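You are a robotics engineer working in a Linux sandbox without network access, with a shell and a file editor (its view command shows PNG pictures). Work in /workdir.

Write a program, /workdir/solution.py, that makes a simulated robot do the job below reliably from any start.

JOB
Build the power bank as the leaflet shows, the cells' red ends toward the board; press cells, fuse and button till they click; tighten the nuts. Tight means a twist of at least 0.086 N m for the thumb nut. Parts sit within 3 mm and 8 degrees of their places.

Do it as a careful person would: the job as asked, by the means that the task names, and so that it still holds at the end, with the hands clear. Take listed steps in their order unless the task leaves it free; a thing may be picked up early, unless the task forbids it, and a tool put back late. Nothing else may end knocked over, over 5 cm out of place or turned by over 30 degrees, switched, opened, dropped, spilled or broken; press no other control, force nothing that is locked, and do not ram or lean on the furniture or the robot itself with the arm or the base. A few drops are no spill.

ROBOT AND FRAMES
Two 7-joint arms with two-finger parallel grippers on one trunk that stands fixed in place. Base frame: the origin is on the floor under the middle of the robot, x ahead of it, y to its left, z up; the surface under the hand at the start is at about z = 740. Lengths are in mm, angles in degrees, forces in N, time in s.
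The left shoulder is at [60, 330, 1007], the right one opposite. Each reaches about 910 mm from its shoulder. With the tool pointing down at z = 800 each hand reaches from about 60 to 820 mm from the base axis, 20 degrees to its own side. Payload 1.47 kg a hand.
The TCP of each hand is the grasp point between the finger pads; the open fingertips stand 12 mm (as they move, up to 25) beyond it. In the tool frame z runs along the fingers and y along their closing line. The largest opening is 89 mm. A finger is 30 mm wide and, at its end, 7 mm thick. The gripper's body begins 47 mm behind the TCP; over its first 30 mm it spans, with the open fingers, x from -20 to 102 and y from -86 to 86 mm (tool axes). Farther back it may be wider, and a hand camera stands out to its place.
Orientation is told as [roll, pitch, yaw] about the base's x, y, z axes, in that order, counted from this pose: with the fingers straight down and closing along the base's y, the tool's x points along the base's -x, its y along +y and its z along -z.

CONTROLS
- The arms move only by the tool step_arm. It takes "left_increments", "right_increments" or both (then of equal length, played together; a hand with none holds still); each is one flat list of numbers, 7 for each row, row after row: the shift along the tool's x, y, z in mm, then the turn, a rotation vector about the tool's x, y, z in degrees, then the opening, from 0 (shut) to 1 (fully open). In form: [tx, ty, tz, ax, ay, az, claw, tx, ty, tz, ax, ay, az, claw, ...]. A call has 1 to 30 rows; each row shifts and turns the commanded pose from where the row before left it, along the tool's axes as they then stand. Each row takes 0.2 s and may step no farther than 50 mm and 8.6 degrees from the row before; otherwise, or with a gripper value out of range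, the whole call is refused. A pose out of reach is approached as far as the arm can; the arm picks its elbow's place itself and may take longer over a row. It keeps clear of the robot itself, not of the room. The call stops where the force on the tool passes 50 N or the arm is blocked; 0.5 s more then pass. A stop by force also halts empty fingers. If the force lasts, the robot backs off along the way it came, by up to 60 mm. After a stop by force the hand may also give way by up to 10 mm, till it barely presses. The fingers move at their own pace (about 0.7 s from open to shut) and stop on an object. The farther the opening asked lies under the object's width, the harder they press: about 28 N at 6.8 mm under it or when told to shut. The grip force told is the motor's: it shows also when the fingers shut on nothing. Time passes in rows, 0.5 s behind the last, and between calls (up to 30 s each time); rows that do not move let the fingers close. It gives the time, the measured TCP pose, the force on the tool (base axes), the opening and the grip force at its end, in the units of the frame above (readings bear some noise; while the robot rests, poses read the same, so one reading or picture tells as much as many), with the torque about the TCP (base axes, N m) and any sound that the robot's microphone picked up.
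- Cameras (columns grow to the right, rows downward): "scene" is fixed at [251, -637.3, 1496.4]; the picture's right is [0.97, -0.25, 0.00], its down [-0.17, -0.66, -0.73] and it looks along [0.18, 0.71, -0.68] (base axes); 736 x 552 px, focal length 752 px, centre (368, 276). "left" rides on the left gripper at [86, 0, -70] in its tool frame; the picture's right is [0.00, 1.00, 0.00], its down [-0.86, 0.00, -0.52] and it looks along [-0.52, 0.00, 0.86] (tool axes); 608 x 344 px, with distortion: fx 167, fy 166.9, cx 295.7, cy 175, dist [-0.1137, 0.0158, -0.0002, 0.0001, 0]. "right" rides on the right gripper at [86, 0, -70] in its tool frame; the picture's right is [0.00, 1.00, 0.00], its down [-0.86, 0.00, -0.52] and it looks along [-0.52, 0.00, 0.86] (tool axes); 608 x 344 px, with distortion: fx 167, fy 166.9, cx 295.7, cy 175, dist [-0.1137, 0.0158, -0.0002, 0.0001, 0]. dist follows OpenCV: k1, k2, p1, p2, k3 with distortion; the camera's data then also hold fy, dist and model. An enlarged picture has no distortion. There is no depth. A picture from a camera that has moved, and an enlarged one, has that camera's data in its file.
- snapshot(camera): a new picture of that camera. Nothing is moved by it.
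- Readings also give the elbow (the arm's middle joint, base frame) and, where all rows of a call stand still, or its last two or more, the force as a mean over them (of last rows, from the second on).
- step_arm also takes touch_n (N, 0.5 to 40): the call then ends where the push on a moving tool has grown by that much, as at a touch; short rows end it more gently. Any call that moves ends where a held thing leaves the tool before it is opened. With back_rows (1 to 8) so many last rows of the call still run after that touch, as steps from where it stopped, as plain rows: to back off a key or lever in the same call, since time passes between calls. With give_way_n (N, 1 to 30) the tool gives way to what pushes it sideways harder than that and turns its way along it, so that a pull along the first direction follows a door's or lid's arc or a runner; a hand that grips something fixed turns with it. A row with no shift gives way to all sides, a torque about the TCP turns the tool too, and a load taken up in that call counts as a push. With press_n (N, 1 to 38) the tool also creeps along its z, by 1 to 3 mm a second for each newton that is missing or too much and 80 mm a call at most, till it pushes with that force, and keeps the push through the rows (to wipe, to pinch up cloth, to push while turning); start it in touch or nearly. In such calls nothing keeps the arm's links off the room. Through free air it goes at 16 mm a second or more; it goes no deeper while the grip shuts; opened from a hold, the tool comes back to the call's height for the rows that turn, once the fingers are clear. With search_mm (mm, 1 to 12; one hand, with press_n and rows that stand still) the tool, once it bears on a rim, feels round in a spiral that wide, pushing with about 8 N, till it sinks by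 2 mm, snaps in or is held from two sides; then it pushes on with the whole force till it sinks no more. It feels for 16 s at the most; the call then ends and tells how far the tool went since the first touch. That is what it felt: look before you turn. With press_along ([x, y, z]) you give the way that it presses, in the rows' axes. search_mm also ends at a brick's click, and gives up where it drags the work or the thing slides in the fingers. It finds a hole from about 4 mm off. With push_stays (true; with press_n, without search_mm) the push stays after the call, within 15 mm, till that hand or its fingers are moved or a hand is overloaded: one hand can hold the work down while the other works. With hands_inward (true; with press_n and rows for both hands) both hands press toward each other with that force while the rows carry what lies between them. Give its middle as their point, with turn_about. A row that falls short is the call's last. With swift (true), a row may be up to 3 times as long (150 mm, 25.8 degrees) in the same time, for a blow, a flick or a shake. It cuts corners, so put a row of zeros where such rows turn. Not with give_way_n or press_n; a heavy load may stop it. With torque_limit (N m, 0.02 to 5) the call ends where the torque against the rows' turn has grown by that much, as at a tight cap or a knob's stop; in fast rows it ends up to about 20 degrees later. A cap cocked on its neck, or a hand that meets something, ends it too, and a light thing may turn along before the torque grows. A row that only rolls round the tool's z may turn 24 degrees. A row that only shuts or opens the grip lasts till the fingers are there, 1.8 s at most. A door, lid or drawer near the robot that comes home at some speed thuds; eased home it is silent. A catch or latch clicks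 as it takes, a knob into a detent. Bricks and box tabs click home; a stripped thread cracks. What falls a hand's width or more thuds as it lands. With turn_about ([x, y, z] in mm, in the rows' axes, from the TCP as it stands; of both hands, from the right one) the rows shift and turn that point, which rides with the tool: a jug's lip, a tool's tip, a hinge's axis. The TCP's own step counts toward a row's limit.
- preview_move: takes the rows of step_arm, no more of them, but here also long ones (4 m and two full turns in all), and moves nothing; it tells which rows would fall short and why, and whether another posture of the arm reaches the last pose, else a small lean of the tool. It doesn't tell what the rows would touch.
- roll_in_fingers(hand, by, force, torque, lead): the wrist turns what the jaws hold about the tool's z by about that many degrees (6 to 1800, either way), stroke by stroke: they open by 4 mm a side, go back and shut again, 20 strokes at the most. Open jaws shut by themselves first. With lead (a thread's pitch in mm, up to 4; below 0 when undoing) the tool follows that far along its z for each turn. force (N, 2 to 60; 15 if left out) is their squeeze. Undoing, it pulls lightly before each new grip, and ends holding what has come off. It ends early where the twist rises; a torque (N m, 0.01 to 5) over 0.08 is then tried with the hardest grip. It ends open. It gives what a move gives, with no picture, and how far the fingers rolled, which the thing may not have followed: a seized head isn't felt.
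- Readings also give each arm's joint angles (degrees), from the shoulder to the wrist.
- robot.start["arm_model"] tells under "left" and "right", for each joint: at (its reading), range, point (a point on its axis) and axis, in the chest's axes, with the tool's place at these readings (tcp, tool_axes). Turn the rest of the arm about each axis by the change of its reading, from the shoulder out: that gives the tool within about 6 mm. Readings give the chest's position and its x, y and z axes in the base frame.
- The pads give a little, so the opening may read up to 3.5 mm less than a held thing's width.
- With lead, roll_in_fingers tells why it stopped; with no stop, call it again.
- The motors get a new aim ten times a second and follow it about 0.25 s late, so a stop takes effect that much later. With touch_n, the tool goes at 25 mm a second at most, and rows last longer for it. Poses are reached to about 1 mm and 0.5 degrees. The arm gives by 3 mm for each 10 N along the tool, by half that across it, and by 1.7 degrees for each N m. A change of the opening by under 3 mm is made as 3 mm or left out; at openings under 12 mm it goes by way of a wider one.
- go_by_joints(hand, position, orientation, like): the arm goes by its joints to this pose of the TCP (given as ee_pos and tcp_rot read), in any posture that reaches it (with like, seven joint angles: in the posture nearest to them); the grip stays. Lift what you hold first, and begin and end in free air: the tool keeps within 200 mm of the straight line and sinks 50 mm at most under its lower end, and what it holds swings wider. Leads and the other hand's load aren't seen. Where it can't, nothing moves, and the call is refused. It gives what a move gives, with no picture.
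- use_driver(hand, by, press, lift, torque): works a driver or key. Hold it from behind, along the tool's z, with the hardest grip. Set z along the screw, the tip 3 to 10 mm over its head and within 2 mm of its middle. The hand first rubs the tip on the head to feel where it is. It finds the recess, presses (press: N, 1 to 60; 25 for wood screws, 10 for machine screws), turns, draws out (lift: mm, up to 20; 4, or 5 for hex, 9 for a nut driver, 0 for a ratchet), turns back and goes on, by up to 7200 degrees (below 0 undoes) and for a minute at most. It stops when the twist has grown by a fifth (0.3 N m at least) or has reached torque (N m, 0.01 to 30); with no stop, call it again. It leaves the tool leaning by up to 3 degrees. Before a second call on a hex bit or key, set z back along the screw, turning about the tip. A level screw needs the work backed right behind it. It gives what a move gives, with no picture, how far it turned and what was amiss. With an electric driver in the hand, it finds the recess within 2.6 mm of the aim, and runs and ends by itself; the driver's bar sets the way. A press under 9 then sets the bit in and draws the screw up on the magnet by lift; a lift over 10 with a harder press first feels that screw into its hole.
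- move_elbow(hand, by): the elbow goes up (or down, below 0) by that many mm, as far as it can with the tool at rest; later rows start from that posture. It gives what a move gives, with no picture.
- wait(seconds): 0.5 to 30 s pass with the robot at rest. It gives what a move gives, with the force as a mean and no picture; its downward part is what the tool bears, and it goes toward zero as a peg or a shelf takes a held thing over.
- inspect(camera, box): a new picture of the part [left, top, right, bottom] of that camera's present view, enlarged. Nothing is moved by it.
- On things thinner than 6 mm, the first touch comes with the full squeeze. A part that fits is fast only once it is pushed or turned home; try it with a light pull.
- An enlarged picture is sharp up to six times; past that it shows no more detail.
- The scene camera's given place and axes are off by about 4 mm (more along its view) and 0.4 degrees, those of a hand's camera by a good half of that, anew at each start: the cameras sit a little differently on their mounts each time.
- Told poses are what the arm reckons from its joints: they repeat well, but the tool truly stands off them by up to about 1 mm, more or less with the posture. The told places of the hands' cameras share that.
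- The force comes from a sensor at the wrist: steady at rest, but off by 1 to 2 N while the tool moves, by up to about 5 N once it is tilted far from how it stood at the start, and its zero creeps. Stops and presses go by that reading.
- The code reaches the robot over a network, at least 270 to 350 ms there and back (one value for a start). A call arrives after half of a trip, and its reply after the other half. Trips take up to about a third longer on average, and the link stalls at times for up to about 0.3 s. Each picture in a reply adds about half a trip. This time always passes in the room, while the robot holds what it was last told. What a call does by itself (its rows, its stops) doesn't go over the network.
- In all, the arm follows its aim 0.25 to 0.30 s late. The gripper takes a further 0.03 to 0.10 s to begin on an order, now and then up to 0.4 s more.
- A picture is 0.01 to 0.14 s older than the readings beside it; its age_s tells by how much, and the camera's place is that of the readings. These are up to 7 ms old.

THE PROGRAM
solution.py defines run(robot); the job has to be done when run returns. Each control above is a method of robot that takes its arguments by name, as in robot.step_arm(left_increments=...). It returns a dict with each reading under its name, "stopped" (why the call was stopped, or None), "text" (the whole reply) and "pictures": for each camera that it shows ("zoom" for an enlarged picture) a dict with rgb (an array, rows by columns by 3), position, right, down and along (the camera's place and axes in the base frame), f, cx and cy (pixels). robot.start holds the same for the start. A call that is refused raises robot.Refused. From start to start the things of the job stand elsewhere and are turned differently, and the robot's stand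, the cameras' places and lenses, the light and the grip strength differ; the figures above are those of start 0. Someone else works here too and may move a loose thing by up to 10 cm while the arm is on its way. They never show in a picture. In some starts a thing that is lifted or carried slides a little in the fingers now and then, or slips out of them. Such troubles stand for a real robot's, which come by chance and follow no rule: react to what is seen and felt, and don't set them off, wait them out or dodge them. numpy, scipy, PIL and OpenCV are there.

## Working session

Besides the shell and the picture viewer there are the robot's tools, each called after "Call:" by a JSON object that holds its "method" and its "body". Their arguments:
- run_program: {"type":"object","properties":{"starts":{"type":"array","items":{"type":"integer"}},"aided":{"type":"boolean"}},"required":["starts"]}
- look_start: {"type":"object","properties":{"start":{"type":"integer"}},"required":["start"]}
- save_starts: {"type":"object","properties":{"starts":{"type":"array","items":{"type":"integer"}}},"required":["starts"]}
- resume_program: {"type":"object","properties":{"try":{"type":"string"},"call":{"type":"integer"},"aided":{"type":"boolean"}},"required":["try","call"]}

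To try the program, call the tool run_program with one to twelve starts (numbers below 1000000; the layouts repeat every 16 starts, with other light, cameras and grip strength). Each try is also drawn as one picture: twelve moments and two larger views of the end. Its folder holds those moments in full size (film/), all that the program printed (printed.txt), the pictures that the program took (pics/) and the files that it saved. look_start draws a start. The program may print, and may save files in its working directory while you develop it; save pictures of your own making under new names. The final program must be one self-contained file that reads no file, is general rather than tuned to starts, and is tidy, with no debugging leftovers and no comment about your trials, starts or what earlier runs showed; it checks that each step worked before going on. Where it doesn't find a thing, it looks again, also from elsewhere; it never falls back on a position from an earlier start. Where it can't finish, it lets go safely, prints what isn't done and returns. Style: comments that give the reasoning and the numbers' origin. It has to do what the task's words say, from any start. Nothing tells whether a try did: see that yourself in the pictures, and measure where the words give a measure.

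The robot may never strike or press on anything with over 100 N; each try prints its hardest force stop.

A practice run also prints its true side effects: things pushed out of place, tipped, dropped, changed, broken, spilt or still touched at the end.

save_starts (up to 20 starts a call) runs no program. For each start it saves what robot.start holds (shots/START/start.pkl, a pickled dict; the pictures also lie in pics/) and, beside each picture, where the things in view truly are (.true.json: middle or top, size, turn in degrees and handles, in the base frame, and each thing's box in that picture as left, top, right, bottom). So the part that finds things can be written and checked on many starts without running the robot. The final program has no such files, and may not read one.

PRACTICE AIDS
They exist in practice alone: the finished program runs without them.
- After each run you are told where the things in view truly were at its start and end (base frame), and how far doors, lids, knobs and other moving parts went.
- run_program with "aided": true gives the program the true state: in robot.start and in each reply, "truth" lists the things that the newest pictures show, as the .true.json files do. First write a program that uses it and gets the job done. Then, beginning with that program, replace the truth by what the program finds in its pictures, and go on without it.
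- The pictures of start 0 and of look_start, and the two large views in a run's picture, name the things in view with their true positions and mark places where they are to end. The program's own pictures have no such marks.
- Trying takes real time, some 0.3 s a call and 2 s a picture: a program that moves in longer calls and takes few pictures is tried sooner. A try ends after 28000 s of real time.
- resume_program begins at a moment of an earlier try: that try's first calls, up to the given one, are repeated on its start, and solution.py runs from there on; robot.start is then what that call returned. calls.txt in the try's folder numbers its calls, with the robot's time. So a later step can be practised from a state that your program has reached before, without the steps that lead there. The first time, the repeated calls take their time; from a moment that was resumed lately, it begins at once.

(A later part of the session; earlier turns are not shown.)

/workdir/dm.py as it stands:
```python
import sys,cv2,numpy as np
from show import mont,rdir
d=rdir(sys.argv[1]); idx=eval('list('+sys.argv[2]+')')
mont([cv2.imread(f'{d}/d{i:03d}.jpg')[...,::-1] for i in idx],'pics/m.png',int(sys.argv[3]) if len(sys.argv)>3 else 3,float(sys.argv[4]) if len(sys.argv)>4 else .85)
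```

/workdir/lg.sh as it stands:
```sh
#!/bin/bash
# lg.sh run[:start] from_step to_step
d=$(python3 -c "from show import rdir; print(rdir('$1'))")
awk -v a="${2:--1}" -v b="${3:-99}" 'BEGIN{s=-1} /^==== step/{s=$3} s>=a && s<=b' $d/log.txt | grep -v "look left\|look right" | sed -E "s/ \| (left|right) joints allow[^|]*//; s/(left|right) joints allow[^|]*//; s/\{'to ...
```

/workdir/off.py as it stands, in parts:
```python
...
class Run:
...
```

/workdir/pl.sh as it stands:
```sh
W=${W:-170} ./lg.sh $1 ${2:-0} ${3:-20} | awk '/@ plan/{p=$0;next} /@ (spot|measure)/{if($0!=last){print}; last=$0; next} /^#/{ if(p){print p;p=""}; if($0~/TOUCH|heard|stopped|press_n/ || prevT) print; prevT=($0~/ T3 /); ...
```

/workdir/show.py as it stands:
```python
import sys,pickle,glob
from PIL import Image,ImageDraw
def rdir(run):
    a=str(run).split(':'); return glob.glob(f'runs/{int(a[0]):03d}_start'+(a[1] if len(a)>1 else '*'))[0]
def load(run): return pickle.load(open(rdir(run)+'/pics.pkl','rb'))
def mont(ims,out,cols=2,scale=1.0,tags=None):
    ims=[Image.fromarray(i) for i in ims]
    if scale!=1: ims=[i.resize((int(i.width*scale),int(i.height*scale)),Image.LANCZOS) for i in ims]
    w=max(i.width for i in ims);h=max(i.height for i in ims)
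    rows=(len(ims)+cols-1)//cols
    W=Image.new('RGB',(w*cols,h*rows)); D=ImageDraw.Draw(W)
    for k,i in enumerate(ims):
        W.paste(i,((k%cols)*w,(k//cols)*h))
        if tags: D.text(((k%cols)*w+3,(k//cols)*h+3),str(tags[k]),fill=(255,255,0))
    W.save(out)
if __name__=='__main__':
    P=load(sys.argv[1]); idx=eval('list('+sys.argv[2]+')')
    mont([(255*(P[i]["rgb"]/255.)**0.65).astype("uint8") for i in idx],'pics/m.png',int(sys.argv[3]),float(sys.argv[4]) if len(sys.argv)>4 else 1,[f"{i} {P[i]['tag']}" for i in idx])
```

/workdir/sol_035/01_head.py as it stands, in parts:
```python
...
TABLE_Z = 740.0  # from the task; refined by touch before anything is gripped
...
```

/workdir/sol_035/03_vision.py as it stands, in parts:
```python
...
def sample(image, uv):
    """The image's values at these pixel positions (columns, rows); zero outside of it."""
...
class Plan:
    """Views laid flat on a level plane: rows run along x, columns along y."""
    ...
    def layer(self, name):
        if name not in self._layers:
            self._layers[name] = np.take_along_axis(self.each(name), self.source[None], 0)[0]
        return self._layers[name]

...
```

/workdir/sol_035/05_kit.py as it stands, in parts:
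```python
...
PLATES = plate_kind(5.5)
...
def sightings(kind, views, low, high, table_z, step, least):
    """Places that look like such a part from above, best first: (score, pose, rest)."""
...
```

```bash
cd /workdir && cat off.py && cat sol/03_vision.py
```

```text
"""Offline access to a recorded dev run with the present sol/ code."""
import os; os.environ['OPENBLAS_NUM_THREADS']='1'
import glob,pickle,json,re,sys,time,types
exec(compile(''.join(open(f).read() for f in sorted(glob.glob('/workdir/sol/0*.py'))),'sol','exec'))
from show import rdir,mont
np.set_printoptions(precision=2,suppress=True,linewidth=200)
cv2.setNumThreads(1)
VERBOSE=[False]
def six(T): return np.concatenate([T[:3,3],rotation_vector(T[:3,:3])])
def note(*a,**k):
    if VERBOSE[0]: print('  @',*a)
def _all(path):
    f=open(path,'rb'); out=[]
    while True:
        try: out.append(pickle.load(f))
        except EOFError: return out
class Run:
    def __init__(s,run):
        s.d=rdir(run); s.R=_all(s.d+'/replies.pkl'); s.states=_all(s.d+'/state.pkl')
        s.log=open(s.d+'/log.txt').read().split('\n')
        s.looks=[(int(m[1]),m[2]) for m in (re.match(r'#(\d+) look (\w+)',l) for l in s.log) if m]
        s.files=dict(zip([n for n,_ in s.looks],sorted(glob.glob(s.d+'/pics/*_zoom.png'),key=lambda f:int(os.path.basename(f).split('_')[0]))[-len(s.looks):]))
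        s.hands=dict(s.looks)
        start=dict(s.R[0]); start['pictures']={h:s.states[0]['arms'][i]['lens'] for i,h in enumerate(('right','left'))}
        s.robot=types.SimpleNamespace(start=start)
    def job(s,call):
        st=[x for x in s.states if x['call']<=call][-1] if call>=s.states[0]['call'] else s.states[0]
        job=Job(s.robot)
        for a,d in zip(job.arms,st['arms']):
            for k in ('aim','asked','case','table_z','parked'): setattr(a,k,d[k])
            a.eye.mount,a.eye.correction,a.eye.table_colour=d['mount'],d['correction'],d['table_colour']
        job.done=STEPS[:st['done']]; job.leaflet_x=st['leaflet_x']; job.surveys=st['surveys']
        views=[]
        for png,f,c,told,tool,hand in [x['views'] for x in s.states if x['views'] and x['call']<=st['call']][-1]:
            p=dict(rgb=cv2.imdecode(png,1),f=f,cx=c[0]+.5,cy=c[1]+.5,position=told[:3,3],right=told[:3,0],down=told[:3,1],along=told[:3,2])
            views.append(View(p,job.arms[hand=='left'].eye,tool,OPEN))
        job.bench=Bench(views)
        return job
    def view(s,job,n):
        f=s.files[n]; p=json.load(open(f[:-3]+'json')); p['rgb']=cv2.imread(f)[...,::-1].copy()
        hand=s.hands[n]; eye=job.arms[hand=='left'].eye
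        w=[r[hand+'_gripper_width'] for r in s.R[:n+1-(s.states[0]['call'] if s.R[0]['time']>1 else 0)] if hand+'_gripper_width' in r][-1]
        return View(p,eye,camera_pose(p)@inverse(eye.mount),w)
def draw(view,fits=(),text=''):
    im=(255*(view.rgb/255.)**.65).astype(np.uint8)
    for m,T in fits:
        o=Outline(m,T,view)
        if len(o.points):
            g,w=o.weighed_gaps(0.4)
            for uv,ww in zip(np.round(o.uv).astype(int),w):
                if 0<=uv[1]<im.shape[0] and 0<=uv[0]<im.shape[1]: im[uv[1],uv[0]]=(0,255,0) if ww>.4 else (255,0,255)
    cv2.putText(im,text,(3,14),0,.5,(255,255,0))
    return im
# ---------------------------------------------------------------- pictures

def sample(image, uv):
    """The image's values at these pixel positions (columns, rows); zero outside of it."""
    flat = np.ascontiguousarray(uv, np.float32).reshape(-1, 2)
    count = len(flat)
    grid = np.vstack([flat, np.zeros((-count % 1024 or 1024, 2), np.float32)]).reshape(-1, 1024, 2)
    values = cv2.remap(image, grid, None, cv2.INTER_LINEAR)
    return values.reshape(-1, *image.shape[2:])[:count].reshape(*uv.shape[:-1], *image.shape[2:])


def ramp(value, start, end):
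    return np.clip((value - start) / (end - start), 0, 1)


def log_colours(rgb):
    """ln(red / green), ln(blue / green) and ln(green): shadow changes only the last."""
    logs = np.log(cv2.GaussianBlur(rgb.astype(np.float32), (0, 0), 0.8) + 3)
    return logs[..., 0] - logs[..., 1], logs[..., 2] - logs[..., 1], logs[..., 1]


def table_colour(views):
    """The commonest greenish colour; all others are counted from it, which undoes a camera's cast."""
    colours = np.vstack([np.dstack(log_colours(view.rgb)).reshape(-1, 3) for view in views])
    greenish = colours[(colours[:, 0] < -0.03) & (colours[:, 1] < -0.03)]
    if len(greenish) < 0.02 * len(colours):
        raise Stuck("the table is not in view")
    middle = np.median(greenish, 0)
    return np.median(colours[np.hypot(*(colours - middle)[:, :2].T) < 0.06], 0)


def camera_pose(picture):
    u, _, vt = np.linalg.svd(np.array([picture[k] for k in ("right", "down", "along")], float).T)
    return pose(picture["position"], u @ vt)


class View:
    """An enlarged picture with its camera's corrected place, and the tool's pose beside it."""

    def __init__(self, picture, eye, tool, opening):
        self.rgb = picture["rgb"].astype(np.float32)
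        self.f, self.centre = picture["f"], np.array([picture["cx"], picture["cy"]]) - 0.5
        self.told, self.eye, self.tool = camera_pose(picture), eye, tool
        self.size = np.array(self.rgb.shape[1::-1])
        self.hiders = [(fingers(opening), tool)]
        self._tints = {}

    @property
    def camera(self):
        return self.told @ self.eye.correction

    def project(self, points):
        q = carry(inverse(self.camera), points)
        return self.centre + self.f * q[..., :2] / np.maximum(q[..., 2:], 1)

    def inside(self, uv, margin=1):
        return ((uv >= margin) & (uv <= self.size - 1 - margin)).all(-1)

    def ray(self, uv):
        return self.camera[:3, :3] @ np.append((np.asarray(uv) - self.centre) / self.f, 1)

    def pixels_per_mm(self, point):
        return self.f / carry(inverse(self.camera), point)[2]

    def slide(self, point, z):
        """The point at height z that lies on the same line of sight."""
        origin = self.camera[:3, 3]
        return origin + (point - origin) * (z - origin[2]) / (point[2] - origin[2])

    def hidden(self, points):
        mask = np.zeros(len(points), bool)
        for model, T in self.hiders:
            back = inverse(T)
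            mask |= model.hides(carry(back, points), carry(back, self.camera[:3, 3]))
        return mask

    def behind(self, things):
        """The same view, for fitting something that these (model, pose) pairs may hide."""
        view = copy(self)
        view.hiders = self.hiders + list(things)
        return view

    def bare(self):
        """The same view, for something that may as well lie on top of the known things."""
        view = copy(self)
        view.hiders = self.hiders[:1]
        return view

    def tint(self, name):
        """How surely each pixel shows this material, from 0 to 1."""
        if not self._tints:
            u, v, light = (a - b for a, b in zip(log_colours(self.rgb), self.eye.table_colour))
            # Glare moves each colour along a line toward grey, so the classes are wedges that
            # open away from grey, which lies at (0.14, 0.10) counted from the table's green.
            table = ramp(np.hypot(u, v), 0.105, 0.07)
            grey = ramp(np.hypot(u - 0.14, v - 0.11), 0.115, 0.08)
            tints = {
                "table": table,
                "wood": ramp(np.hypot(u - 0.33, (v + 0.2) * 0.8), 0.17, 0.12),
                "grey": grey,
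                "black": grey * ramp(light, -0.15, -0.45),
                "green": ramp(u, -0.08, -0.14) * ramp(v, 0.03, -0.02),
                "blue": ramp(v, 0.33, 0.40) * ramp(u, 0.0, -0.15),
                "clear": ramp(v, 0.14, 0.19) * ramp(v, 0.42, 0.35) * ramp(u, 0.06, 0.0),
                "red": ramp(u, 0.4, 0.6) * ramp(v + 0.25 * (u - 0.6), -0.1, -0.02),
                "orange": ramp(u, 0.45, 0.53) * ramp(v + 0.9 * (u - 0.58), -0.06, -0.14),
                "brass": ramp(u, 0.56, 0.48) * ramp(v + 0.6 * u, -0.08, -0.17) * ramp(u, -0.05, 0.05),
            }
            self._tints.update({k: m.astype(np.float32) for k, m in tints.items()})
        return self._tints[name]


def silhouette(model, T, view):
    mask = np.zeros(view.rgb.shape[:2], np.uint8)
    for solid in model.solids:
        corners = view.project(carry(T, np.vstack([solid.corners(solid.bottom), solid.corners(solid.top)])))
        cv2.fillConvexPoly(mask, cv2.convexHull(np.clip(np.round(corners), -5000, 5000).astype(np.int32)), 1)
    return mask > 0


class Plan:
    """Views laid flat on a level plane: rows run along x, columns along y."""

    def __init__(self, views, low, high, z, step, tint=""):
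        self.low, self.step, self.z, self.views = np.array(low[:2], float), step, z, views
        xs, ys = (np.arange(a, b, step) for a, b in zip(low[:2], high[:2]))
        points = np.stack(np.broadcast_arrays(xs[:, None], ys[None, :], z), -1)
        self.pixels = [v.project(points) for v in views]
        self.seen = [v.inside(uv) & ~self.covered(v, uv, tint) for v, uv in zip(views, self.pixels)]
        # Each place is taken from the view that looks at it most nearly from above.
        distances = [np.where(seen, np.linalg.norm(points[..., :2] - v.camera[:2, 3], axis=-1), np.inf)
                     for v, seen in zip(views, self.seen)]
        self.source, self.known = np.argmin(distances, 0), np.any(self.seen, 0)
        self._layers = {}

    @staticmethod
    def covered(view, uv, tint):
        """Where the view shows its own fingers, or a known thing of the colour that is looked for."""
        known = view.hiders[:1] + [(model, T) for model, T in view.hiders if tint in model.colours]
        return sample(np.any([silhouette(model, T, view) for model, T in known], 0).astype(np.uint8), uv) > 0

    def each(self, name):
        return np.array([sample(v.tint(name), uv) * seen for v, uv, seen in zip(self.views, self.pixels, self.seen)])

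    def layer(self, name):
        if name not in self._layers:
            self._layers[name] = np.take_along_axis(self.each(name), self.source[None], 0)[0]
        return self._layers[name]

    def place(self, row, column):
        return np.array([*(self.low + self.step * np.array([row, column])), self.z])

    def read(self, image, points):
        return sample(image, ((points[..., :2] - self.low) / self.step)[..., ::-1])

    def stencil(self, patch, yaw, reach):
        """Weights that average over a Patch turned by yaw."""
        offsets = np.arange(-reach, reach + 1) * self.step
        x, y = np.meshgrid(offsets, offsets, indexing="ij")
        c, s = np.cos(np.radians(yaw)), np.sin(np.radians(yaw))
        along, across = c * x + s * y, c * y - s * x
        outside = np.maximum(np.abs(along) - patch.length / 2, np.abs(across) - patch.width / 2)
        if patch.round:
            outside = np.hypot(along, across) - patch.length / 2
        weights = ramp(outside, self.step / 2, -self.step / 2)
        if patch.border:
            weights = ramp(outside, patch.border + 3, patch.border + 2) * ramp(outside, patch.border - 1, patch.border)
        return (weights / weights.sum()).astype(np.float32)

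    def match(self, pattern, least, apart):
        """Places where the pattern (a list of Patches) scores at least so much: (score, point, yaw), best first."""
        size = max(np.hypot(p.length / 2, p.width / 2) + p.border + 4 for p in pattern)
        yaws = [0] if all(p.round for p in pattern) else np.arange(0, 180, 15 if size < 20 else 6 if size < 60 else 3)
        best, best_yaw = np.zeros(self.source.shape, np.float32), np.zeros(self.source.shape)
        for yaw in yaws:
            score = sum(p.weight * cv2.filter2D(self.layer(p.tint), -1, self.stencil(p, yaw, int(size / self.step)),
                                                borderType=cv2.BORDER_CONSTANT) for p in pattern)
            best_yaw[score > best] = yaw
            best = np.maximum(best, score)
        found = []
        while best.max() >= least and len(found) < 12:
            row, column = np.unravel_index(best.argmax(), best.shape)
            found.append((float(best[row, column]), self.place(row, column), best_yaw[row, column]))
            cv2.circle(best, (int(column), int(row)), int(apart / self.step), 0, -1)
        return found


@dataclass
class Patch:
    """A rectangle or disc of one material in a pattern; with a border, the band that far outside of it."""
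    tint: str
    weight: float
    length: float
    width: float
    border: float = 0.0
    round: bool = False


def blot(tint, ground, length, width, round):
    """A pattern that is of this material within and of any other around, best of the ground's."""
    return [Patch(name, sign * weight, length, width, border=border, round=round)
            for name, weight in ((tint, 1), (ground, -0.3)) for sign, border in ((1, 0), (-1, 3))]


# ---------------------------------------------------------------- fitting models to pictures

class Outline:
    """The edge points of a model that one view shows, with the edges' normals in the picture."""

    def __init__(self, model, T, view):
        eye = carry(inverse(T), view.camera[:3, 3])
        sight = unit(eye - model.points)
        facing_a, facing_b = (model.face_a * sight).sum(1), (model.face_b * sight).sum(1)
        rim = (facing_a > 0) != (facing_b > 0)
        # An edge behind a face that is seen edge-on all but merges with the edge in front of it.
        crease = (facing_a > 0.12) & (facing_b > 0.12) & ~model.smooth & (model.radii == 0)
        sideways = np.cross(model.tangents, sight)
        world = carry(T, model.points)
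        index = np.flatnonzero((rim | crease) & (np.linalg.norm(sideways, axis=1) > 0.3)
                               & view.inside(view.project(world), 4))
        self.index = index = index[~model.hides(model.points[index], eye) & ~view.hidden(world[index])]
        corner, sideways = (model.face_a + model.face_b)[index], unit(sideways[index])
        outward = sideways * np.where((sideways * corner).sum(1, keepdims=True) < 0, -1, 1)
        # A rounded edge shows its outline where the line of sight grazes it.
        self.view, self.points = view, model.points[index] + model.radii[index, None] * (outward - corner)
        self.uv = view.project(carry(T, self.points))
        self.along = unit(view.project(carry(T, self.points + 0.1 * model.tangents[index])) - self.uv)
        normal, away = self.along[:, ::-1] * [1, -1], view.project(carry(T, self.points + 0.1 * outward)) - self.uv
        self.normal = normal * np.where((normal * away).sum(1, keepdims=True) < 0, -1, 1)
        self.tints = np.where(rim[index], model.tints[index], -1)
        self.sides = np.where(rim[index], np.hstack([outward, -outward]).argmax(1), -1)  # which way the outline faces
        self.scale = view.pixels_per_mm(world[index].mean(0) if len(index) else T[:3, 3])

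    def scores(self, poses, width):
        """How much contrast, and how much of the model's own colour, the edges have at each pose."""
        few = np.random.default_rng(0).permutation(len(self.points))[:300]
        normal, tints = self.normal[few], self.tints[few]
        uv = self.view.project(self.points[few] @ poses[:, :3, :3].transpose(0, 2, 1) + poses[:, None, :3, 3])
        reach = max(1.0, width * self.scale)
        inner, outer = uv - reach * normal, uv + reach * normal
        soft = cv2.GaussianBlur(self.view.rgb, (0, 0), reach / 2)
        a, b = sample(soft, inner), sample(soft, outer)
        contrast = np.linalg.norm(a - b, axis=-1) / (np.linalg.norm(a + b, axis=-1) / 2 + 25)
        total = (contrast / (contrast + 0.12) * self.view.inside(uv, reach + 1)).sum(1)
        for tint in set(tints) - {-1}:
            layer, own = cv2.GaussianBlur(self.view.tint(TINTS[tint]), (0, 0), reach / 2), tints == tint
            total += (sample(layer, inner[:, own]) - sample(layer, outer[:, own])).sum(1)
        return total / len(few)

    def gaps(self, window):
        """For each point, how far along its normal the picture's edge lies (pixels), and how clear that edge is."""
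        reach = max(1.5, window * self.scale)
        steps = np.arange(-np.ceil(reach) - 2, np.ceil(reach) + 2.1, 0.5)
        line = self.uv[:, None] + steps[:, None] * self.normal[:, None]
        profile = sum(sample(self.view.rgb, line + side * self.along[:, None]) for side in (-1.5, -0.5, 0.5, 1.5)) / 4
        slope = np.linalg.norm(profile[:, 4:] - profile[:, :-4], axis=-1)
        slope /= np.linalg.norm(profile, axis=-1).mean(1, keepdims=True) + 25
        steps, left, middle, right = steps[3:-3], slope[:, :-2], slope[:, 1:-1], slope[:, 2:]
        clear = middle ** 2 / (middle ** 2 + 0.05 ** 2) * ((middle >= left) & (middle > right))
        rows, best = np.arange(len(slope)), (clear * np.exp(-0.5 * (steps / reach) ** 2)).argmax(1)
        left, middle, right = left[rows, best], middle[rows, best], right[rows, best]
        between = np.clip(0.25 * (left - right) / np.minimum(left - 2 * middle + right, -1e-9), -0.25, 0.25)
        return steps[best] + between, clear[rows, best]

    def weighed_gaps(self, window):
        """Gaps with weights that leave out far ones (Tukey's), per square pixel."""
        gap, clear = self.gaps(window)
        fade = np.maximum(0, 1 - (gap / max(1.2, window * self.scale)) ** 2) ** 2
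        # An edge is found to about 0.3 pixels, but neighbouring points err alike: hence a whole pixel.
        return gap, clear * fade

    def across(self, T):
        return (self.view.project(carry(T, self.points)) * self.normal).sum(1)


@dataclass
class Fit:
    pose: np.ndarray
    match: float        # the share of the visible edges that lie on edges of the picture; the worst view counts most
    spread: np.ndarray  # the uncertainty that is left in each of the six coordinates


def search(model, guesses, views, width):
    """The best of these poses, which must all show about the same edges as the first; and its score."""
    guesses = np.array(guesses)
    outlines = [o for o in (Outline(model, guesses[0], v) for v in views) if len(o.points) >= 8]
    if not outlines:
        return guesses[0], 0.0
    scores = np.mean([o.scores(guesses, width) for o in outlines], 0)
    return guesses[scores.argmax()], scores.max()


def around(T, reach, steps, axes=np.eye(3)):
    """Poses on a grid round T, T itself first: reach and steps are given for each of the six coordinates."""
    ranges = [np.arange(-int(r / s), int(r / s) + 1) * s if r else [0.0] for r, s in zip(reach, steps)]
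    grid = np.stack(np.meshgrid(*ranges), -1).reshape(-1, 6)
    grid = grid[np.argsort(np.abs(grid).sum(1))]
    poses = np.tile(T, (len(grid), 1, 1))
    poses[:, :3, 3] += grid[:, :3] @ axes.T
    poses[:, :3, :3] = Rotation.from_rotvec(grid[:, 3:] @ axes.T, degrees=True).as_matrix() @ T[:3, :3]
    return poses


def refine(model, start, views, doubt, expected=None, axes=np.eye(3), windows=(1.2, 1.0, 0.7, 0.5, 0.4, 0.4)):
    """Gauss-Newton fit of the edges, held to the expected pose within doubt (three shifts, three turns)."""
    T, expected = start, start if expected is None else expected
    prior = np.diag(1 / np.square(np.array(doubt, float)))
    for window in windows:
        off = np.concatenate([axes.T @ (T[:3, 3] - expected[:3, 3]),
                              axes.T @ rotation_vector(T[:3, :3] @ expected[:3, :3].T)])
        normal, target, matches = prior.copy(), -prior @ off, []
        for view in views:
            outline = Outline(model, T, view)
            if len(outline.points) < 8:
                continue
            gap, weight = outline.weighed_gaps(window)
            base = outline.across(T)
            slopes = np.column_stack([(outline.across(nudged(T, 0.01 * e, axes)) - base) / 0.01 for e in np.eye(6)])
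            normal += slopes.T @ (slopes * weight[:, None])
            target += slopes.T @ (gap * weight)
            matches.append(weight.mean())
        T = nudged(T, np.linalg.solve(normal, target), axes)
    match = len(matches) / sum(1 / (m + 1e-9) for m in matches) if matches else 0.0
    return Fit(T, match, np.sqrt(np.diag(np.linalg.inv(normal))))


def calibrate(eye, views, fits, case):
    """Corrects a camera's place on its mount from views of the case at several yaws; gives the case's pose.
    It starts from each view's own fit, since the views disagree by twice the camera's error."""
    # The task tells how far a mount is off. The case lies level, and its height was felt.
    prior = np.diag(1 / np.square([3, 3, 4, 0.4, 0.4, 0.4, 5, 5, 0.05, 0.05, 0.05, 3]))
    start, off = case, np.zeros(12)

    def set_to(values):
        eye.correction = pose(values[:3], turn(*values[3:6]))
        return nudged(start, values[6:])

    marks = [Outline(CASE, fit.pose, view) for fit, view in zip(fits, views)]
    trusts = [float(fit.match > 0.7 * max(f.match for f in fits)) for fit in fits]
    for window in (None, None, 1.2, 0.8, 0.5, 0.4, 0.4):
        normal, target = prior.copy(), -prior @ off
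        for view, mark, trust in zip(views, marks, trusts):
            T = set_to(off)
            outline = Outline(CASE, T, view) if window else mark
            base = outline.across(T)
            gap, weight = outline.weighed_gaps(window) if window else ((mark.uv * mark.normal).sum(1) - base, trust)
            slopes = np.column_stack([(outline.across(set_to(off + 0.01 * e)) - base) / 0.01 for e in np.eye(12)])
            weight = weight * np.full(len(gap), 0.05)  # the told poses, not the edges, set the accuracy here
            normal += slopes.T @ (slopes * weight[:, None])
            target += slopes.T @ (gap * weight)
        off += np.linalg.solve(normal, target)
    return set_to(off)


def find_case(expected, view, rough=False):
    """The case's pose in this view. A rough guess, or an uncorrected camera, may be off by 15 mm in any direction."""
    axes, T = expected[:3, :3], expected
    if rough:
        T, _ = search(CASE, around(T, (15, 15, 15, 0, 0, 1.5), (1.9, 2.5, 3.7, 1, 1, 1.5), axes), [view], 1.6)
        T, _ = search(CASE, around(T, (3, 3, 4, 0, 0, 1.5), (1, 1, 2, 1, 1, 0.75), axes), [view], 1.0)
        expected = pose(T[:3, 3], axes)
    T, _ = search(CASE, around(T, (2.5, 2.5, 1, 0, 0, 0.5), (0.6, 0.6, 1, 1, 1, 0.5), axes), [view], 0.6)
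    return refine(CASE, T, [view], (3, 3, 1, 0.03, 0.03, 2), expected, axes, (1.0, 0.7, 0.5, 0.4))
```

```bash
cd /workdir && cat > t40.py <<'EOF'
from off import *
r=Run(sys.argv[1])
job=r.job(r.states[0]['call'])
b=job.bench
# plan rgb
ims=[]
plan=Plan(b.views,(160,-400),(860,400),TABLE_Z+18,1)
rgb=np.take_along_axis(np.array([sample(v.rgb,uv) for v,uv in zip(b.views,plan.pixels)]),plan.source[None,...,None],0)[0]
g=plan.layer('green')
im=np.hstack([(255*(rgb/255)**.7).astype(np.uint8),np.dstack([g*255,plan.layer('wood')*0+g*255,plan.layer('wood')*255]).astype(np.uint8)])
cv2.imwrite('pics/m.png',im[...,::-1])
for s,T,rest in sightings(PLATES,b.views,b.LOW,b.HIGH,TABLE_Z,2,0.2): print(round(s,2),T[:3,3],rest.up)
print(job.arms[0].eye.table_colour,job.arms[1].eye.table_colour)
EOF
python3 t40.py 35:58
```

```text
0.72 [ 482.   -180.    741.55] [0. 1. 0.]
0.62 [378.  44. 752.] [0. 0. 1.]
0.62 [ 800. -168.  752.] [0. 0. 1.]
0.61 [378.  84. 752.] [0. 0. 1.]
0.5 [ 484. -178.  752.] [0. 0. 1.]
0.5 [ 466. -194.  752.] [0. 0. 1.]
0.49 [ 812.   -150.    741.55] [0. 1. 0.]
0.48 [ 782. -152.  752.] [0. 0. 1.]
0.43 [ 464.   -376.    741.55] [0. 1. 0.]
0.4 [ 460.   -194.    741.55] [0. 1. 0.]
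0.38 [794.  -6. 752.] [0. 0. 1.]
0.38 [ 506.   -178.    741.55] [0. 1. 0.]
0.37 [ 812.   -176.    741.55] [0. 1. 0.]
0.35 [ 810. -146.  752.] [0. 0. 1.]
0.35 [ 824. -176.  752.] [0. 0. 1.]
0.32 [354.  42. 752.] [0. 0. 1.]
0.32 [354.  86. 752.] [0. 0. 1.]
0.32 [796. -70. 752.] [0. 0. 1.]
0.3 [ 492.   -158.    741.55] [0. 1. 0.]
0.3 [ 790.   -164.    741.55] [0. 1. 0.]
0.29 [ 458.   -298.    741.55] [0. 1. 0.]
0.28 [ 476.   -282.    741.55] [0. 1. 0.]
0.28 [ 576.   -196.    741.55] [0. 1. 0.]
0.27 [ 462.   -166.    741.55] [0. 1. 0.]
[-0.14 -0.15  4.72] [-0.1  -0.17  4.56]
```

View /workdir/pics/m.png

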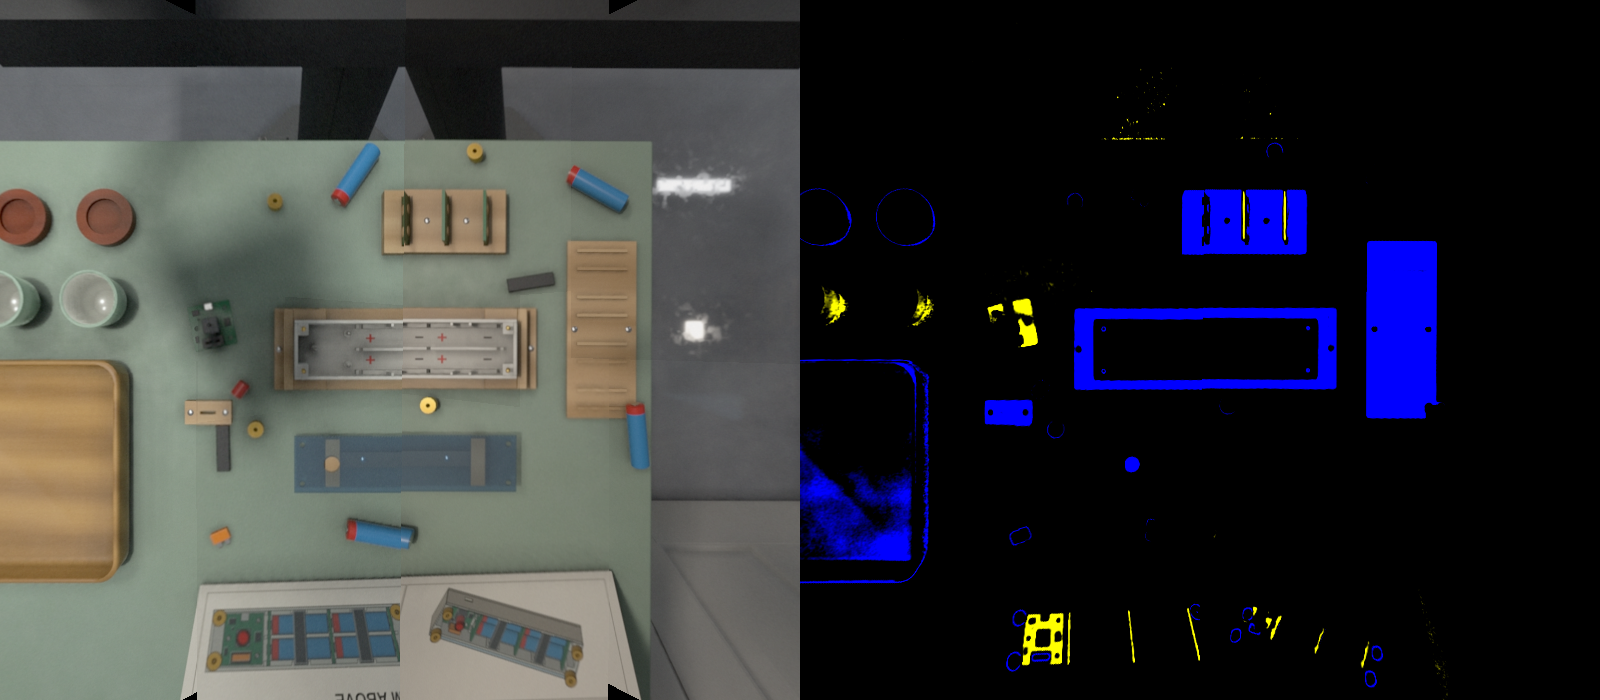

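```bash
cd /workdir && W=190 ./pl.sh 35:60 15 15 | head -120
```

```text
==== step 15 thumb nut call 461 t1216.1 cpu 147
  @ collar 1.0 
  @ spot thumb nut [213.59 -36.8  745.59  -0.02   0.04   0.02] 0.72 [d126]
  @ spot thumb nut [213.59 -36.8  745.59  -0.02   0.04   0.02] 0.72 [d127]
  @ plan right seat 0.15 24.8 [213.6  -36.8  768.31] -119.98 
  @ collar 1.0 
  @ measure [213.49 -36.78 745.77  -0.13   0.07  -3.62] [213.48 -36.77 745.78  -0.14   0.07  -3.62] 0.83 0.97 [d128]
  @ plan right seat 0.15 24.8 [213.51 -36.72 768.5 ] -123.62 
#470 t1240.2 r 1  [214.7 -36.5 769.1] [-0.3 -0.3 -123.7] F [-0.1 -0.5 0.2] w 14.8  
#472 t1243.6 r 13  [265.1 -61.1 836.2] [-0.2 -0.1 -86.6] F [-0.1 -0.7 -0.1] w 0.0 : the held thing left the tool; the commanded pose is now the m
  @ SETBACK it slipped out of the fingers 
  @ collar 0.71 
  @ spot thumb nut [ 283.11  -59.35  744.42 -179.97   -2.16   -0.04] 0.68 [d129]
  @ spot thumb nut [ 283.11  -59.35  744.42 -179.97   -2.16   -0.04] 0.68 [d130]
  @ plan left turn 0.0 24.8 [290.13 -70.88 765.65] 121.37 
  @ collar 0.99 
  @ measure [283.42 -59.1  745.29   0.06  -0.04   2.77] [284.01 -60.04 745.26   0.06  -0.05   2.78] 0.63 0.91 [d131]
  @ plan left seat 0.05 24.8 [283.99 -60.07 767.98] 122.78 
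#484 t1276.5 l 1  [284.4 -59.8 767.5] [0.0 0.0 122.9] F [2.1 -0.3 -0.8] w 14.8  
  @ in hand [   0.27    0.     22.33 -180.     -0.     -0.03] [  -0.52   -0.08   23.36 -180.      0.     -0.13] 0.79 [d132]
  @ sight [ 426.56  -98.51  739.59    0.05   -0.25 -104.8 ] 0.71 [0.08 0.12 0.1 ] [d133]
#490 t1290.9 l 16 T3 [426.7 -98.5 809.3] [-0.3 0.0 -104.9] F [2.0 -0.2 -0.5] w 14.8 : TOUCH
  @ lowered -1.08 [-0.23 -0.22  1.08] 
#491 t1297.8 l 30 {'press_n': 4 } [426.1 -99.6 809.1] [-0.1 0.2 14.8] F [1.4 -0.9 4.3] w 14.8  
#495 t1307.7 l roll_in_fingers {'by': 1500 'lead': 0.7 'torque': 0.12} [425.4 -99.2 817.1] [0.2 -0.1 130.2] F [2.2 -0.3 -0.9] w 0.0  fingers rolled: 0.0 | strokes: 0 | stopped: th
  @ SETBACK it did not come tight 
  @ collar 0.77 
  @ collar 1.0 
  @ collar 0.77 
  @ collar 0.77 
  @ collar 1.0 
  @ spot thumb nut [426.13 -98.18 785.18 179.99   1.13   0.01] 0.72 [d134]
  @ spot thumb nut [426.13 -98.18 785.18 179.99   1.13   0.01] 0.72 [d135]
  @ spot thumb nut [426.13 -98.18 785.17 179.99   1.09   0.01] 0.72 [d136]
  @ spot thumb nut [426.13 -98.18 785.17 179.99   1.09   0.01] 0.72 [d137]
  @ spot thumb nut [426.12 -98.19 785.18 179.99   1.12   0.01] 0.72 [d138]
  @ spot thumb nut [426.12 -98.19 785.18 179.99   1.12   0.01] 0.72 [d139]
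  @ spot thumb nut [427.69 -96.29 784.5   37.14 -84.33  37.14] 0.31 [d140]
  @ spot thumb nut [427.69 -96.29 784.5   37.14 -84.33  37.14] 0.31 [d141]
  @ spot thumb nut [ 502.19  -65.91  747.52 -124.45   -5.98 -124.46] 0.26 [d142]
  @ spot thumb nut [ 502.19  -65.91  747.52 -124.45   -5.98 -124.46] 0.26 [d143]
  @ collar 0.41 
  @ collar 1.03 
  @ collar 0.41 
  @ collar 0.41 
  @ spot thumb nut [425.97 -98.41 785.38 179.99  -0.18  -0.02] 0.73 [d144]
  @ spot thumb nut [425.97 -98.41 785.38 179.99  -0.18  -0.02] 0.73 [d145]
  @ plan left shift 4.35 24.8 [425.97 -98.4  809.6 ] 134.88 [d146]
  @ collar 0.43 
  @ measure [ 426.12  -98.4   787.1  -179.98   -1.43   -0.01] [ 426.16  -98.4   787.09 -179.97   -1.45   -0.  ] 0.79 0.85 [d147]
  @ plan left turn 0.06 24.8 [ 435.86 -107.8   808.31] 135.92 
  @ collar 0.95 
  @ measure [426.04 -98.39 787.12   0.01   0.01   1.72] [427.   -99.27 787.08   0.02   0.01   1.73] 0.71 0.83 [d148]
  @ plan left seat 0.1 24.8 [427.01 -99.27 809.81] 136.73 
#532 t1587.9 l 1  [426.8 -99.1 809.3] [0.0 0.0 136.6] F [1.7 -0.4 -1.1] w 15.9  
  @ in hand [   0.45    0.     22.34 -180.      0.     -0.02] [ -0.89  -0.11  23.69 180.    -0.     0.05] 0.78 [d149]
  @ sight [ 426.36  -97.96  739.59   -0.26   -0.03 -104.7 ] 0.69 [0.08 0.12 0.1 ] [d150]
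#537 t1599.7 l 16 T3 [427.6 -97.5 809.3] [0.0 0.3 -104.8] F [1.9 -0.8 -0.8] w 15.9 : TOUCH
  @ lowered -1.41 [0.08 0.67 1.41] 
#538 t1606.7 l 30 {'press_n': 4 } [426.1 -99.0 808.6] [-0.2 0.1 15.0] F [0.2 -1.4 4.5] w 14.8  
#542 t1630.1 l roll_in_fingers {'by': 1500 'lead': 0.7 'torque': 0.12} [426.2 -98.1 817.0] [-0.2 -0.1 120.4] F [1.9 -0.8 -1.0] w 12.9  fingers rolled: 1.0 | strokes: 2 | stopped: i
#546 t1685.4 l roll_in_fingers {'by': 1500 'lead': 0.7 'torque': 0.12} [426.6 -98.1 817.0] [-0.4 -0.1 120.5] F [2.2 -0.6 -1.1] w 0.0  fingers rolled: 730.0 | strokes: 5 | stopped:
  @ SETBACK it did not come tight 
  @ collar 0.42 
  @ collar 1.02 
  @ collar 0.43 
  @ collar 0.44 
  @ collar 0.99 
  @ spot thumb nut [426.34 -98.4  785.26 179.99  -0.45  -0.02] 0.71 [d151]
  @ spot thumb nut [426.34 -98.4  785.26 179.99  -0.45  -0.02] 0.71 [d152]
  @ spot thumb nut [426.34 -98.4  785.27 179.99  -0.48  -0.02] 0.71 [d153]
  @ spot thumb nut [426.34 -98.4  785.27 179.99  -0.48  -0.02] 0.71 [d154]
  @ spot thumb nut [426.32 -98.41 785.37 179.99  -0.69  -0.01] 0.65 [d155]
  @ spot thumb nut [426.32 -98.41 785.37 179.99  -0.69  -0.01] 0.65 [d156]
  @ plan left shift 4.35 24.8 [426.32 -98.41 809.59] 134.56 [d157]
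  @ collar 0.97 
  @ measure [426.44 -98.37 787.12  -0.     0.02  -0.22] [427.25 -99.18 787.09  -0.01   0.02  -0.23] 0.7 0.82 [d158]
  @ plan left seat 0.1 24.8 [427.26 -99.17 809.81] 134.77 
#563 t1855.7 l 1  [428.0 -99.5 809.8] [0.2 0.0 134.7] F [1.7 -0.5 -1.0] w 15.5  
  @ in hand [  -0.31    0.     22.74 -180.      0.     -0.01] [  -1.26   -0.16   24.1  -180.     -0.     -0.03] 0.78 [d159]
  @ sight [ 426.27  -97.75  739.59    0.07   -0.08 -104.9 ] 0.73 [0.08 0.12 0.1 ] [d160]
#568 t1866.7 l 16 T3 [427.1 -97.0 815.7] [0.1 0.0 -105.0] F [1.6 -0.4 -1.2] w 15.5 : TOUCH
  @ lowered 4.58 [-0.13  0.16 -4.58] 
#569 t1873.6 l 30 {'press_n': 4 } [426.6 -98.2 808.9] [0.0 -0.3 15.1] F [0.8 0.0 3.8] w 14.8  
#573 t1895.7 l roll_in_fingers {'by': 1500 'lead': 0.7 'torque': 0.12} [427.0 -97.9 817.1] [0.2 0.0 130.0] F [1.8 -0.4 -0.9] w 0.0  fingers rolled: 1.0 | strokes: 1 | stopped: the
  @ SETBACK it did not come tight 
  @ collar 0.42 
  @ collar 1.03 
  @ collar 0.42 
  @ collar 0.42 
  @ collar 1.0 
  @ spot thumb nut [426.28 -97.42 786.02 179.96   1.91  -0.01] 0.75 [d161]
  @ spot thumb nut [426.28 -97.42 786.02 179.96   1.91  -0.01] 0.75 [d162]
  @ plan left turn 0.06 24.8 [ 436.02 -106.75  807.24] 136.22 
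  @ collar 0.91 
  @ measure [426.14 -97.52 787.55  -0.04   0.03   0.6 ] [427.04 -98.42 787.52  -0.03   0.04   0.59] 0.63 0.82 [d163]
  @ plan left seat 0.1 24.8 [427.05 -98.4  810.24] 135.59 
#593 t2128.3 l 1  [427.0 -99.0 810.3] [0.0 0.1 135.3] F [2.1 -0.4 -0.5] w 15.5  
  @ in hand [ -0.07  -0.    22.67 180.    -0.     0.13] [  -1.02   -0.17   24.87 -179.99   -0.     -0.15] 0.79 [d164]
  @ sight [ 426.41  -96.97  739.59    0.39    0.46 -105.  ] 0.74 [0.08 0.12 0.1 ] [d165]
#598 t2139.9 l 16 T3 [427.6 -96.6 810.4] [0.3 -0.1 -105.1] F [1.9 -1.0 -0.4] w 15.5 : TOUCH
  @ lowered -1.49 [-0.14  0.61  1.49] 
#599 t2146.8 l 30 {'press_n': 4 } [426.9 -98.1 810.0] [-0.1 -0.2 14.8] F [0.6 -1.3 4.1] w 14.8  
#603 t2156.9 l roll_in_fingers {'by': 1500 'lead': 0.7 'torque': 0.12} [426.9 -98.7 817.1] [-0.4 0.0 130.7] F [1.7 -0.3 -0.5] w 0.0  fingers rolled: 0.0 | strokes: 0 | stopped: th
  @ SETBACK it did not come tight 
  @ collar 0.38 
  @ collar 1.04 
  @ collar 0.38 
  @ collar 0.99 
  @ collar 1.0 
  @ spot thumb nut [426.1  -97.54 785.29 179.98   1.22  -0.01] 0.74 [d166]
  @ spot thumb nut [426.1  -97.54 785.29 179.98   1.22  -0.01] 0.74 [d167]
  @ spot thumb nut [426.09 -97.54 785.28 179.98   1.26  -0.01] 0.74 [d168]
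  @ spot thumb nut [426.09 -97.54 785.28 179.98   1.26  -0.01] 0.74 [d169]
  @ spot thumb nut [ 427.64  -96.56  790.53 -109.9   -30.27 -109.91] 0.28 [d170]
  @ spot thumb nut [ 427.64  -96.56  790.53 -109.9   -30.27 -109.91] 0.28 [d171]
  @ spot thumb nut [ 427.73  -96.66  790.19 -112.42  -26.67 -112.43] 0.28 [d172]
  @ spot thumb nut [ 427.73  -96.66  790.19 -112.42  -26.67 -112.43] 0.28 [d173]
  @ spot thumb nut [ 468.79 -174.75  747.52  -74.64  -65.65  -74.65] 0.3 [d174]
  @ spot thumb nut [ 468.79 -174.75  747.52  -74.64  -65.65  -74.65] 0.3 [d175]
```

```bash
cd /workdir && W=190 ./lg.sh 35:74 6 6 | head -50
```

```text
==== step 6 cell call 196 t406.6 cpu 72
#197 t412.2 r 18  [300.7 -500.6 999.5] [0.1 -0.1 145.0] F [0.2 0.1 -0.2] w 88.8 J3 -10 J7 6 
#198 t415.6 l 12  [516.5 262.2 853.8] [0.2 -0.3 164.7] F [-0.7 0.7 0.2] w 88.8 J3 3 J7 -7 
#200 t417.8 l 4  [600.1 240.7 854.4] [-0.1 0.0 165.2] F [-0.4 0.9 0.5] w 88.8 J3 3 J7 -4 
  @ spot cell [ 595.05  240.22  751.93   -9.15   -0.6  -172.23] 0.74 [d051]
  @ spot cell [ 595.05  240.22  751.93   -9.15   -0.6  -172.23] 0.74 [d052]
  @ plan left seat 0.44 27.3 [597.41 240.53 774.24] -172.47 
#202 t423.1 l 5  [602.7 241.3 825.6] [-0.1 -6.2 -172.5] F [-0.2 0.7 0.1] w 27.6 J3 0 J7 15 
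  @ measure [ 595.19  240.05  752.3    -9.11   -0.61 -172.1 ] [ 595.21  240.03  752.32   -9.11   -0.61 -172.09] 0.85 0.78 [d053]
  @ plan left seat 0.44 27.3 [597.56 240.35 774.63] -172.32 
#204 t426.1 l 1  [602.8 241.6 821.1] [-0.1 -6.2 -172.6] F [-0.2 0.6 0.2] w 27.6 J3 0 J7 15 
#205 t429.6 l 13 T3 [597.3 240.9 774.8] [-0.1 -6.2 -172.1] F [0.0 0.9 0.3] w 27.6 J3 0 J7 15 
#206 t430.8 l 1  [597.3 240.9 774.9] [-0.1 -6.2 -172.1] F [0.0 0.6 0.5] w 18.0 J3 0 J7 15 
#207 t432.4 l 4  [603.5 241.5 834.5] [0.0 -5.9 -172.1] F [-0.1 0.5 -0.1] w 0.0 J3 0 J7 15 | stopped in row 4 (left hand): the held thing left the tool; the commanded pose is now the measured
  @ SETBACK it slipped out of the fingers 
#208 t434.5 l 5  [518.1 263.7 855.6] [-0.3 0.0 165.1] F [-0.1 0.9 0.3] w 88.8 J3 2 J7 -6 | heard: thud
#210 t436.6 l 4  [601.0 240.7 854.8] [-0.2 -0.1 165.1] F [-0.3 0.4 -0.1] w 88.8 J3 3 J7 -4 
#212 t441.4 l 12  [399.7 201.3 1040.0] [0.0 0.2 90.1] F [-0.7 0.3 0.0] w 88.8 J3 7 J7 -72 
#213 t445.6 r 17  [399.9 -199.8 1039.5] [-0.1 -0.2 -90.0] F [-0.1 0.2 -0.3] w 88.8 J3 -0 J7 -69 
#222 t456.0 r 17  [299.6 -500.7 1000.1] [0.2 -0.1 145.1] F [-0.1 0.3 0.0] w 88.8 J3 -10 J7 6 
#223 t459.0 l 11  [424.6 111.0 854.8] [0.2 0.0 149.5] F [-0.5 0.9 0.4] w 88.8 J3 22 J7 1 
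#225 t461.2 l 4  [408.7 23.4 855.2] [0.2 0.0 150.0] F [0.0 0.5 0.0] w 88.8 J3 26 J7 15 
  @ spot cell [519.18  63.64 757.89  -0.    -0.   -89.64] 0.49 [d054]
  @ spot cell [519.18  63.64 757.89  -0.    -0.   -89.64] 0.49 [d055]
#227 t465.1 l 3  [462.8 55.0 855.4] [0.2 0.0 134.9] F [-0.5 0.5 0.1] w 88.8 J3 24 J7 -6 
#229 t467.2 l 4  [424.3 -26.2 855.0] [-0.2 -0.1 135.0] F [-0.4 0.5 0.1] w 88.8 J3 26 J7 7 
#231 t470.8 l 5  [436.1 99.2 854.9] [-0.2 -0.1 135.1] F [-0.3 0.5 0.1] w 88.8 J3 23 J7 -11 
#233 t472.9 l 4  [397.9 17.7 854.9] [0.1 0.1 135.1] F [-0.1 0.9 0.2] w 88.8 J3 27 J7 2 
#235 t477.6 l 13  [589.7 200.4 1039.5] [0.1 0.3 90.1] F [-0.6 0.6 -0.1] w 88.8 J3 17 J7 -74 
#236 t481.9 r 17  [588.9 -200.3 1040.6] [-0.1 0.0 -89.9] F [0.0 -0.3 -0.1] w 88.8 J3 4 J7 -76 
#245 t491.8 r 17  [298.4 -499.6 999.3] [-0.4 0.2 145.0] F [0.0 -0.2 0.0] w 88.8 J3 -11 J7 6 
#246 t495.1 l 12  [420.7 111.6 854.8] [-0.2 0.0 150.1] F [-0.5 0.7 0.4] w 88.8 J3 23 J7 2 
#248 t497.3 l 4  [489.9 170.5 854.5] [-0.1 0.0 150.1] F [-0.2 0.5 0.4] w 88.8 J3 18 J7 -7 
  @ spot cell [519.92  63.93 759.1   -0.    -0.   -89.68] 0.5 [d056]
  @ spot cell [519.92  63.93 759.1   -0.    -0.   -89.68] 0.5 [d057]
#250 t500.9 l 5  [420.5 38.8 855.5] [-0.2 0.1 150.0] F [-0.6 0.6 0.3] w 88.8 J3 25 J7 13 
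#252 t503.1 l 4  [490.2 98.6 855.0] [0.0 0.0 150.0] F [-0.6 0.7 0.0] w 88.8 J3 20 J7 3 
#254 t506.1 l 3  [421.4 79.1 854.9] [0.0 0.0 150.0] F [-0.2 0.5 0.1] w 88.8 J3 24 J7 7 
#256 t508.3 l 4  [489.9 138.2 854.4] [0.0 -0.1 150.0] F [-0.3 0.6 0.4] w 88.8 J3 18 J7 -3 
#258 t512.9 l 11  [500.2 200.7 1040.5] [0.1 0.3 90.2] F [-0.7 0.5 0.1] w 88.8 J3 14 J7 -74 
#259 t517.2 r 17  [499.3 -199.8 1038.9] [0.0 -0.1 -90.1] F [-0.1 0.2 -0.8] w 88.8 J3 -0 J7 -73 
#268 t527.5 r 17  [299.8 -499.8 1000.3] [0.1 0.1 144.9] F [0.1 0.2 0.0] w 88.8 J3 -11 J7 7 
#269 t530.5 l 11  [422.8 111.1 855.1] [0.0 0.1 149.9] F [-0.3 0.3 0.2] w 88.8 J3 25 J7 1 
#271 t532.7 l 4  [497.5 68.5 854.3] [0.0 -0.1 149.9] F [-0.3 0.5 0.4] w 88.8 J3 28 J7 8 
  @ spot cell [519.03  64.03 757.46   0.14   0.14 -89.72] 0.57 [d058]
  @ spot cell [519.03  64.03 757.46   0.14   0.14 -89.72] 0.57 [d059]
#273 t536.4 l 3  [447.6 37.2 854.7] [-0.1 0.0 149.9] F [-0.4 0.6 0.4] w 88.8 J3 30 J7 14 
#275 t538.5 l 4  [521.5 -5.6 855.0] [0.0 0.0 149.9] F [-0.4 0.7 0.2] w 88.8 J3 27 J7 16 
#277 t542.0 l 5  [423.0 79.3 855.0] [0.0 0.0 149.9] F [-0.5 0.8 0.2] w 88.8 J3 31 J7 7 
#279 t544.1 l 4  [497.7 36.2 854.3] [0.0 -0.1 149.9] F [-0.4 0.8 0.3] w 88.8 J3 28 J7 12 
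```

```bash
cd /workdir && python3 dm.py 35:60 '[129,130,131,145,147,148]' 3 1 && W=190 ./lg.sh 35:60 15 15 | sed -n 18,36p; grep -n "look" runs/035_start60/log.txt | awk -F'#' '$2+0>470 && $2+0<535' | cut -c1-80
```

```text
#473 t1248.3 r 18  [300.2 -500.0 1000.2] [-0.1 0.0 144.9] F [-0.2 -0.4 -0.2] w 0.0 J3 -29 J7 20 
#474 t1252.6 l 16  [221.3 13.3 854.3] [0.0 0.0 120.1] F [2.2 0.4 -1.2] w 88.8 J3 54 J7 -14 
#476 t1254.9 l 4  [162.5 -55.6 855.7] [0.0 -0.1 120.0] F [2.0 -0.4 -1.0] w 88.8 J3 70 J7 5 
  @ collar 0.71 
  @ spot thumb nut [ 283.11  -59.35  744.42 -179.97   -2.16   -0.04] 0.68 [d129]
  @ spot thumb nut [ 283.11  -59.35  744.42 -179.97   -2.16   -0.04] 0.68 [d130]
  @ plan left turn 0.0 24.8 [290.13 -70.88 765.65] 121.37 
#478 t1262.7 l 15  [460.8 329.3 979.5] [-0.1 -0.1 179.8] F [2.2 -0.3 -1.1] w 24.8 J3 19 J7 -4 
#479 t1264.3 l go_by_joints {'position': [460.3093583047737 329.80147369884656 979.75] 'orientation': [0 0 180] 'like': [0 0 0 115 0 65 0]} [460.4 330.3 979.8] [0.1 0.3 -179.8] F [2.3 -0.5 -
#480 t1268.3 l 15  [287.7 -71.3 824.4] [0.1 -0.3 121.2] F [2.1 0.1 -0.8] w 24.8 J3 31 J7 9 
  @ collar 0.99 
  @ measure [283.42 -59.1  745.29   0.06  -0.04   2.77] [284.01 -60.04 745.26   0.06  -0.05   2.78] 0.63 0.91 [d131]
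  @ plan left seat 0.05 24.8 [283.99 -60.07 767.98] 122.78 
#482 t1271.5 l 2  [284.5 -59.2 820.6] [0.0 0.0 122.9] F [2.1 -0.4 -0.9] w 24.8 J3 31 J7 10 
#483 t1275.2 l 14 T3 [284.3 -59.8 767.4] [0.0 0.0 122.9] F [2.1 -0.4 -0.9] w 24.8 J3 27 J7 15 
#484 t1276.5 l 1  [284.4 -59.8 767.5] [0.0 0.0 122.9] F [2.1 -0.3 -0.8] w 14.8 J3 27 J7 15 
#485 t1278.3 l 4  [284.2 -60.2 828.1] [0.0 0.0 122.9] F [2.1 -0.2 -1.3] w 14.8 J3 31 J7 9 
#486 t1282.9 l 18  [343.4 -99.8 839.7] [-0.1 0.0 -105.5] F [2.0 -0.3 -0.9] w 14.8 J3 12 J7 135 
#487 t1284.6 l 4  [428.3 -99.1 839.4] [0.2 -0.1 -104.8] F [2.3 -0.4 -1.0] w 14.8 J3 10 J7 128 
690:#475 look left
692:#477 look left
700:#481 look left
710:#488 look left
734:#508 look left
736:#510 look left
754:#513 look right
755:#514 look right
756:#515 look right
757:#516 look right
758:#517 look left
759:#518 look left
760:#519 look left
761:#520 look left
764:#523 look left
766:#525 look left
775:#527 look left
780:#529 look left
```

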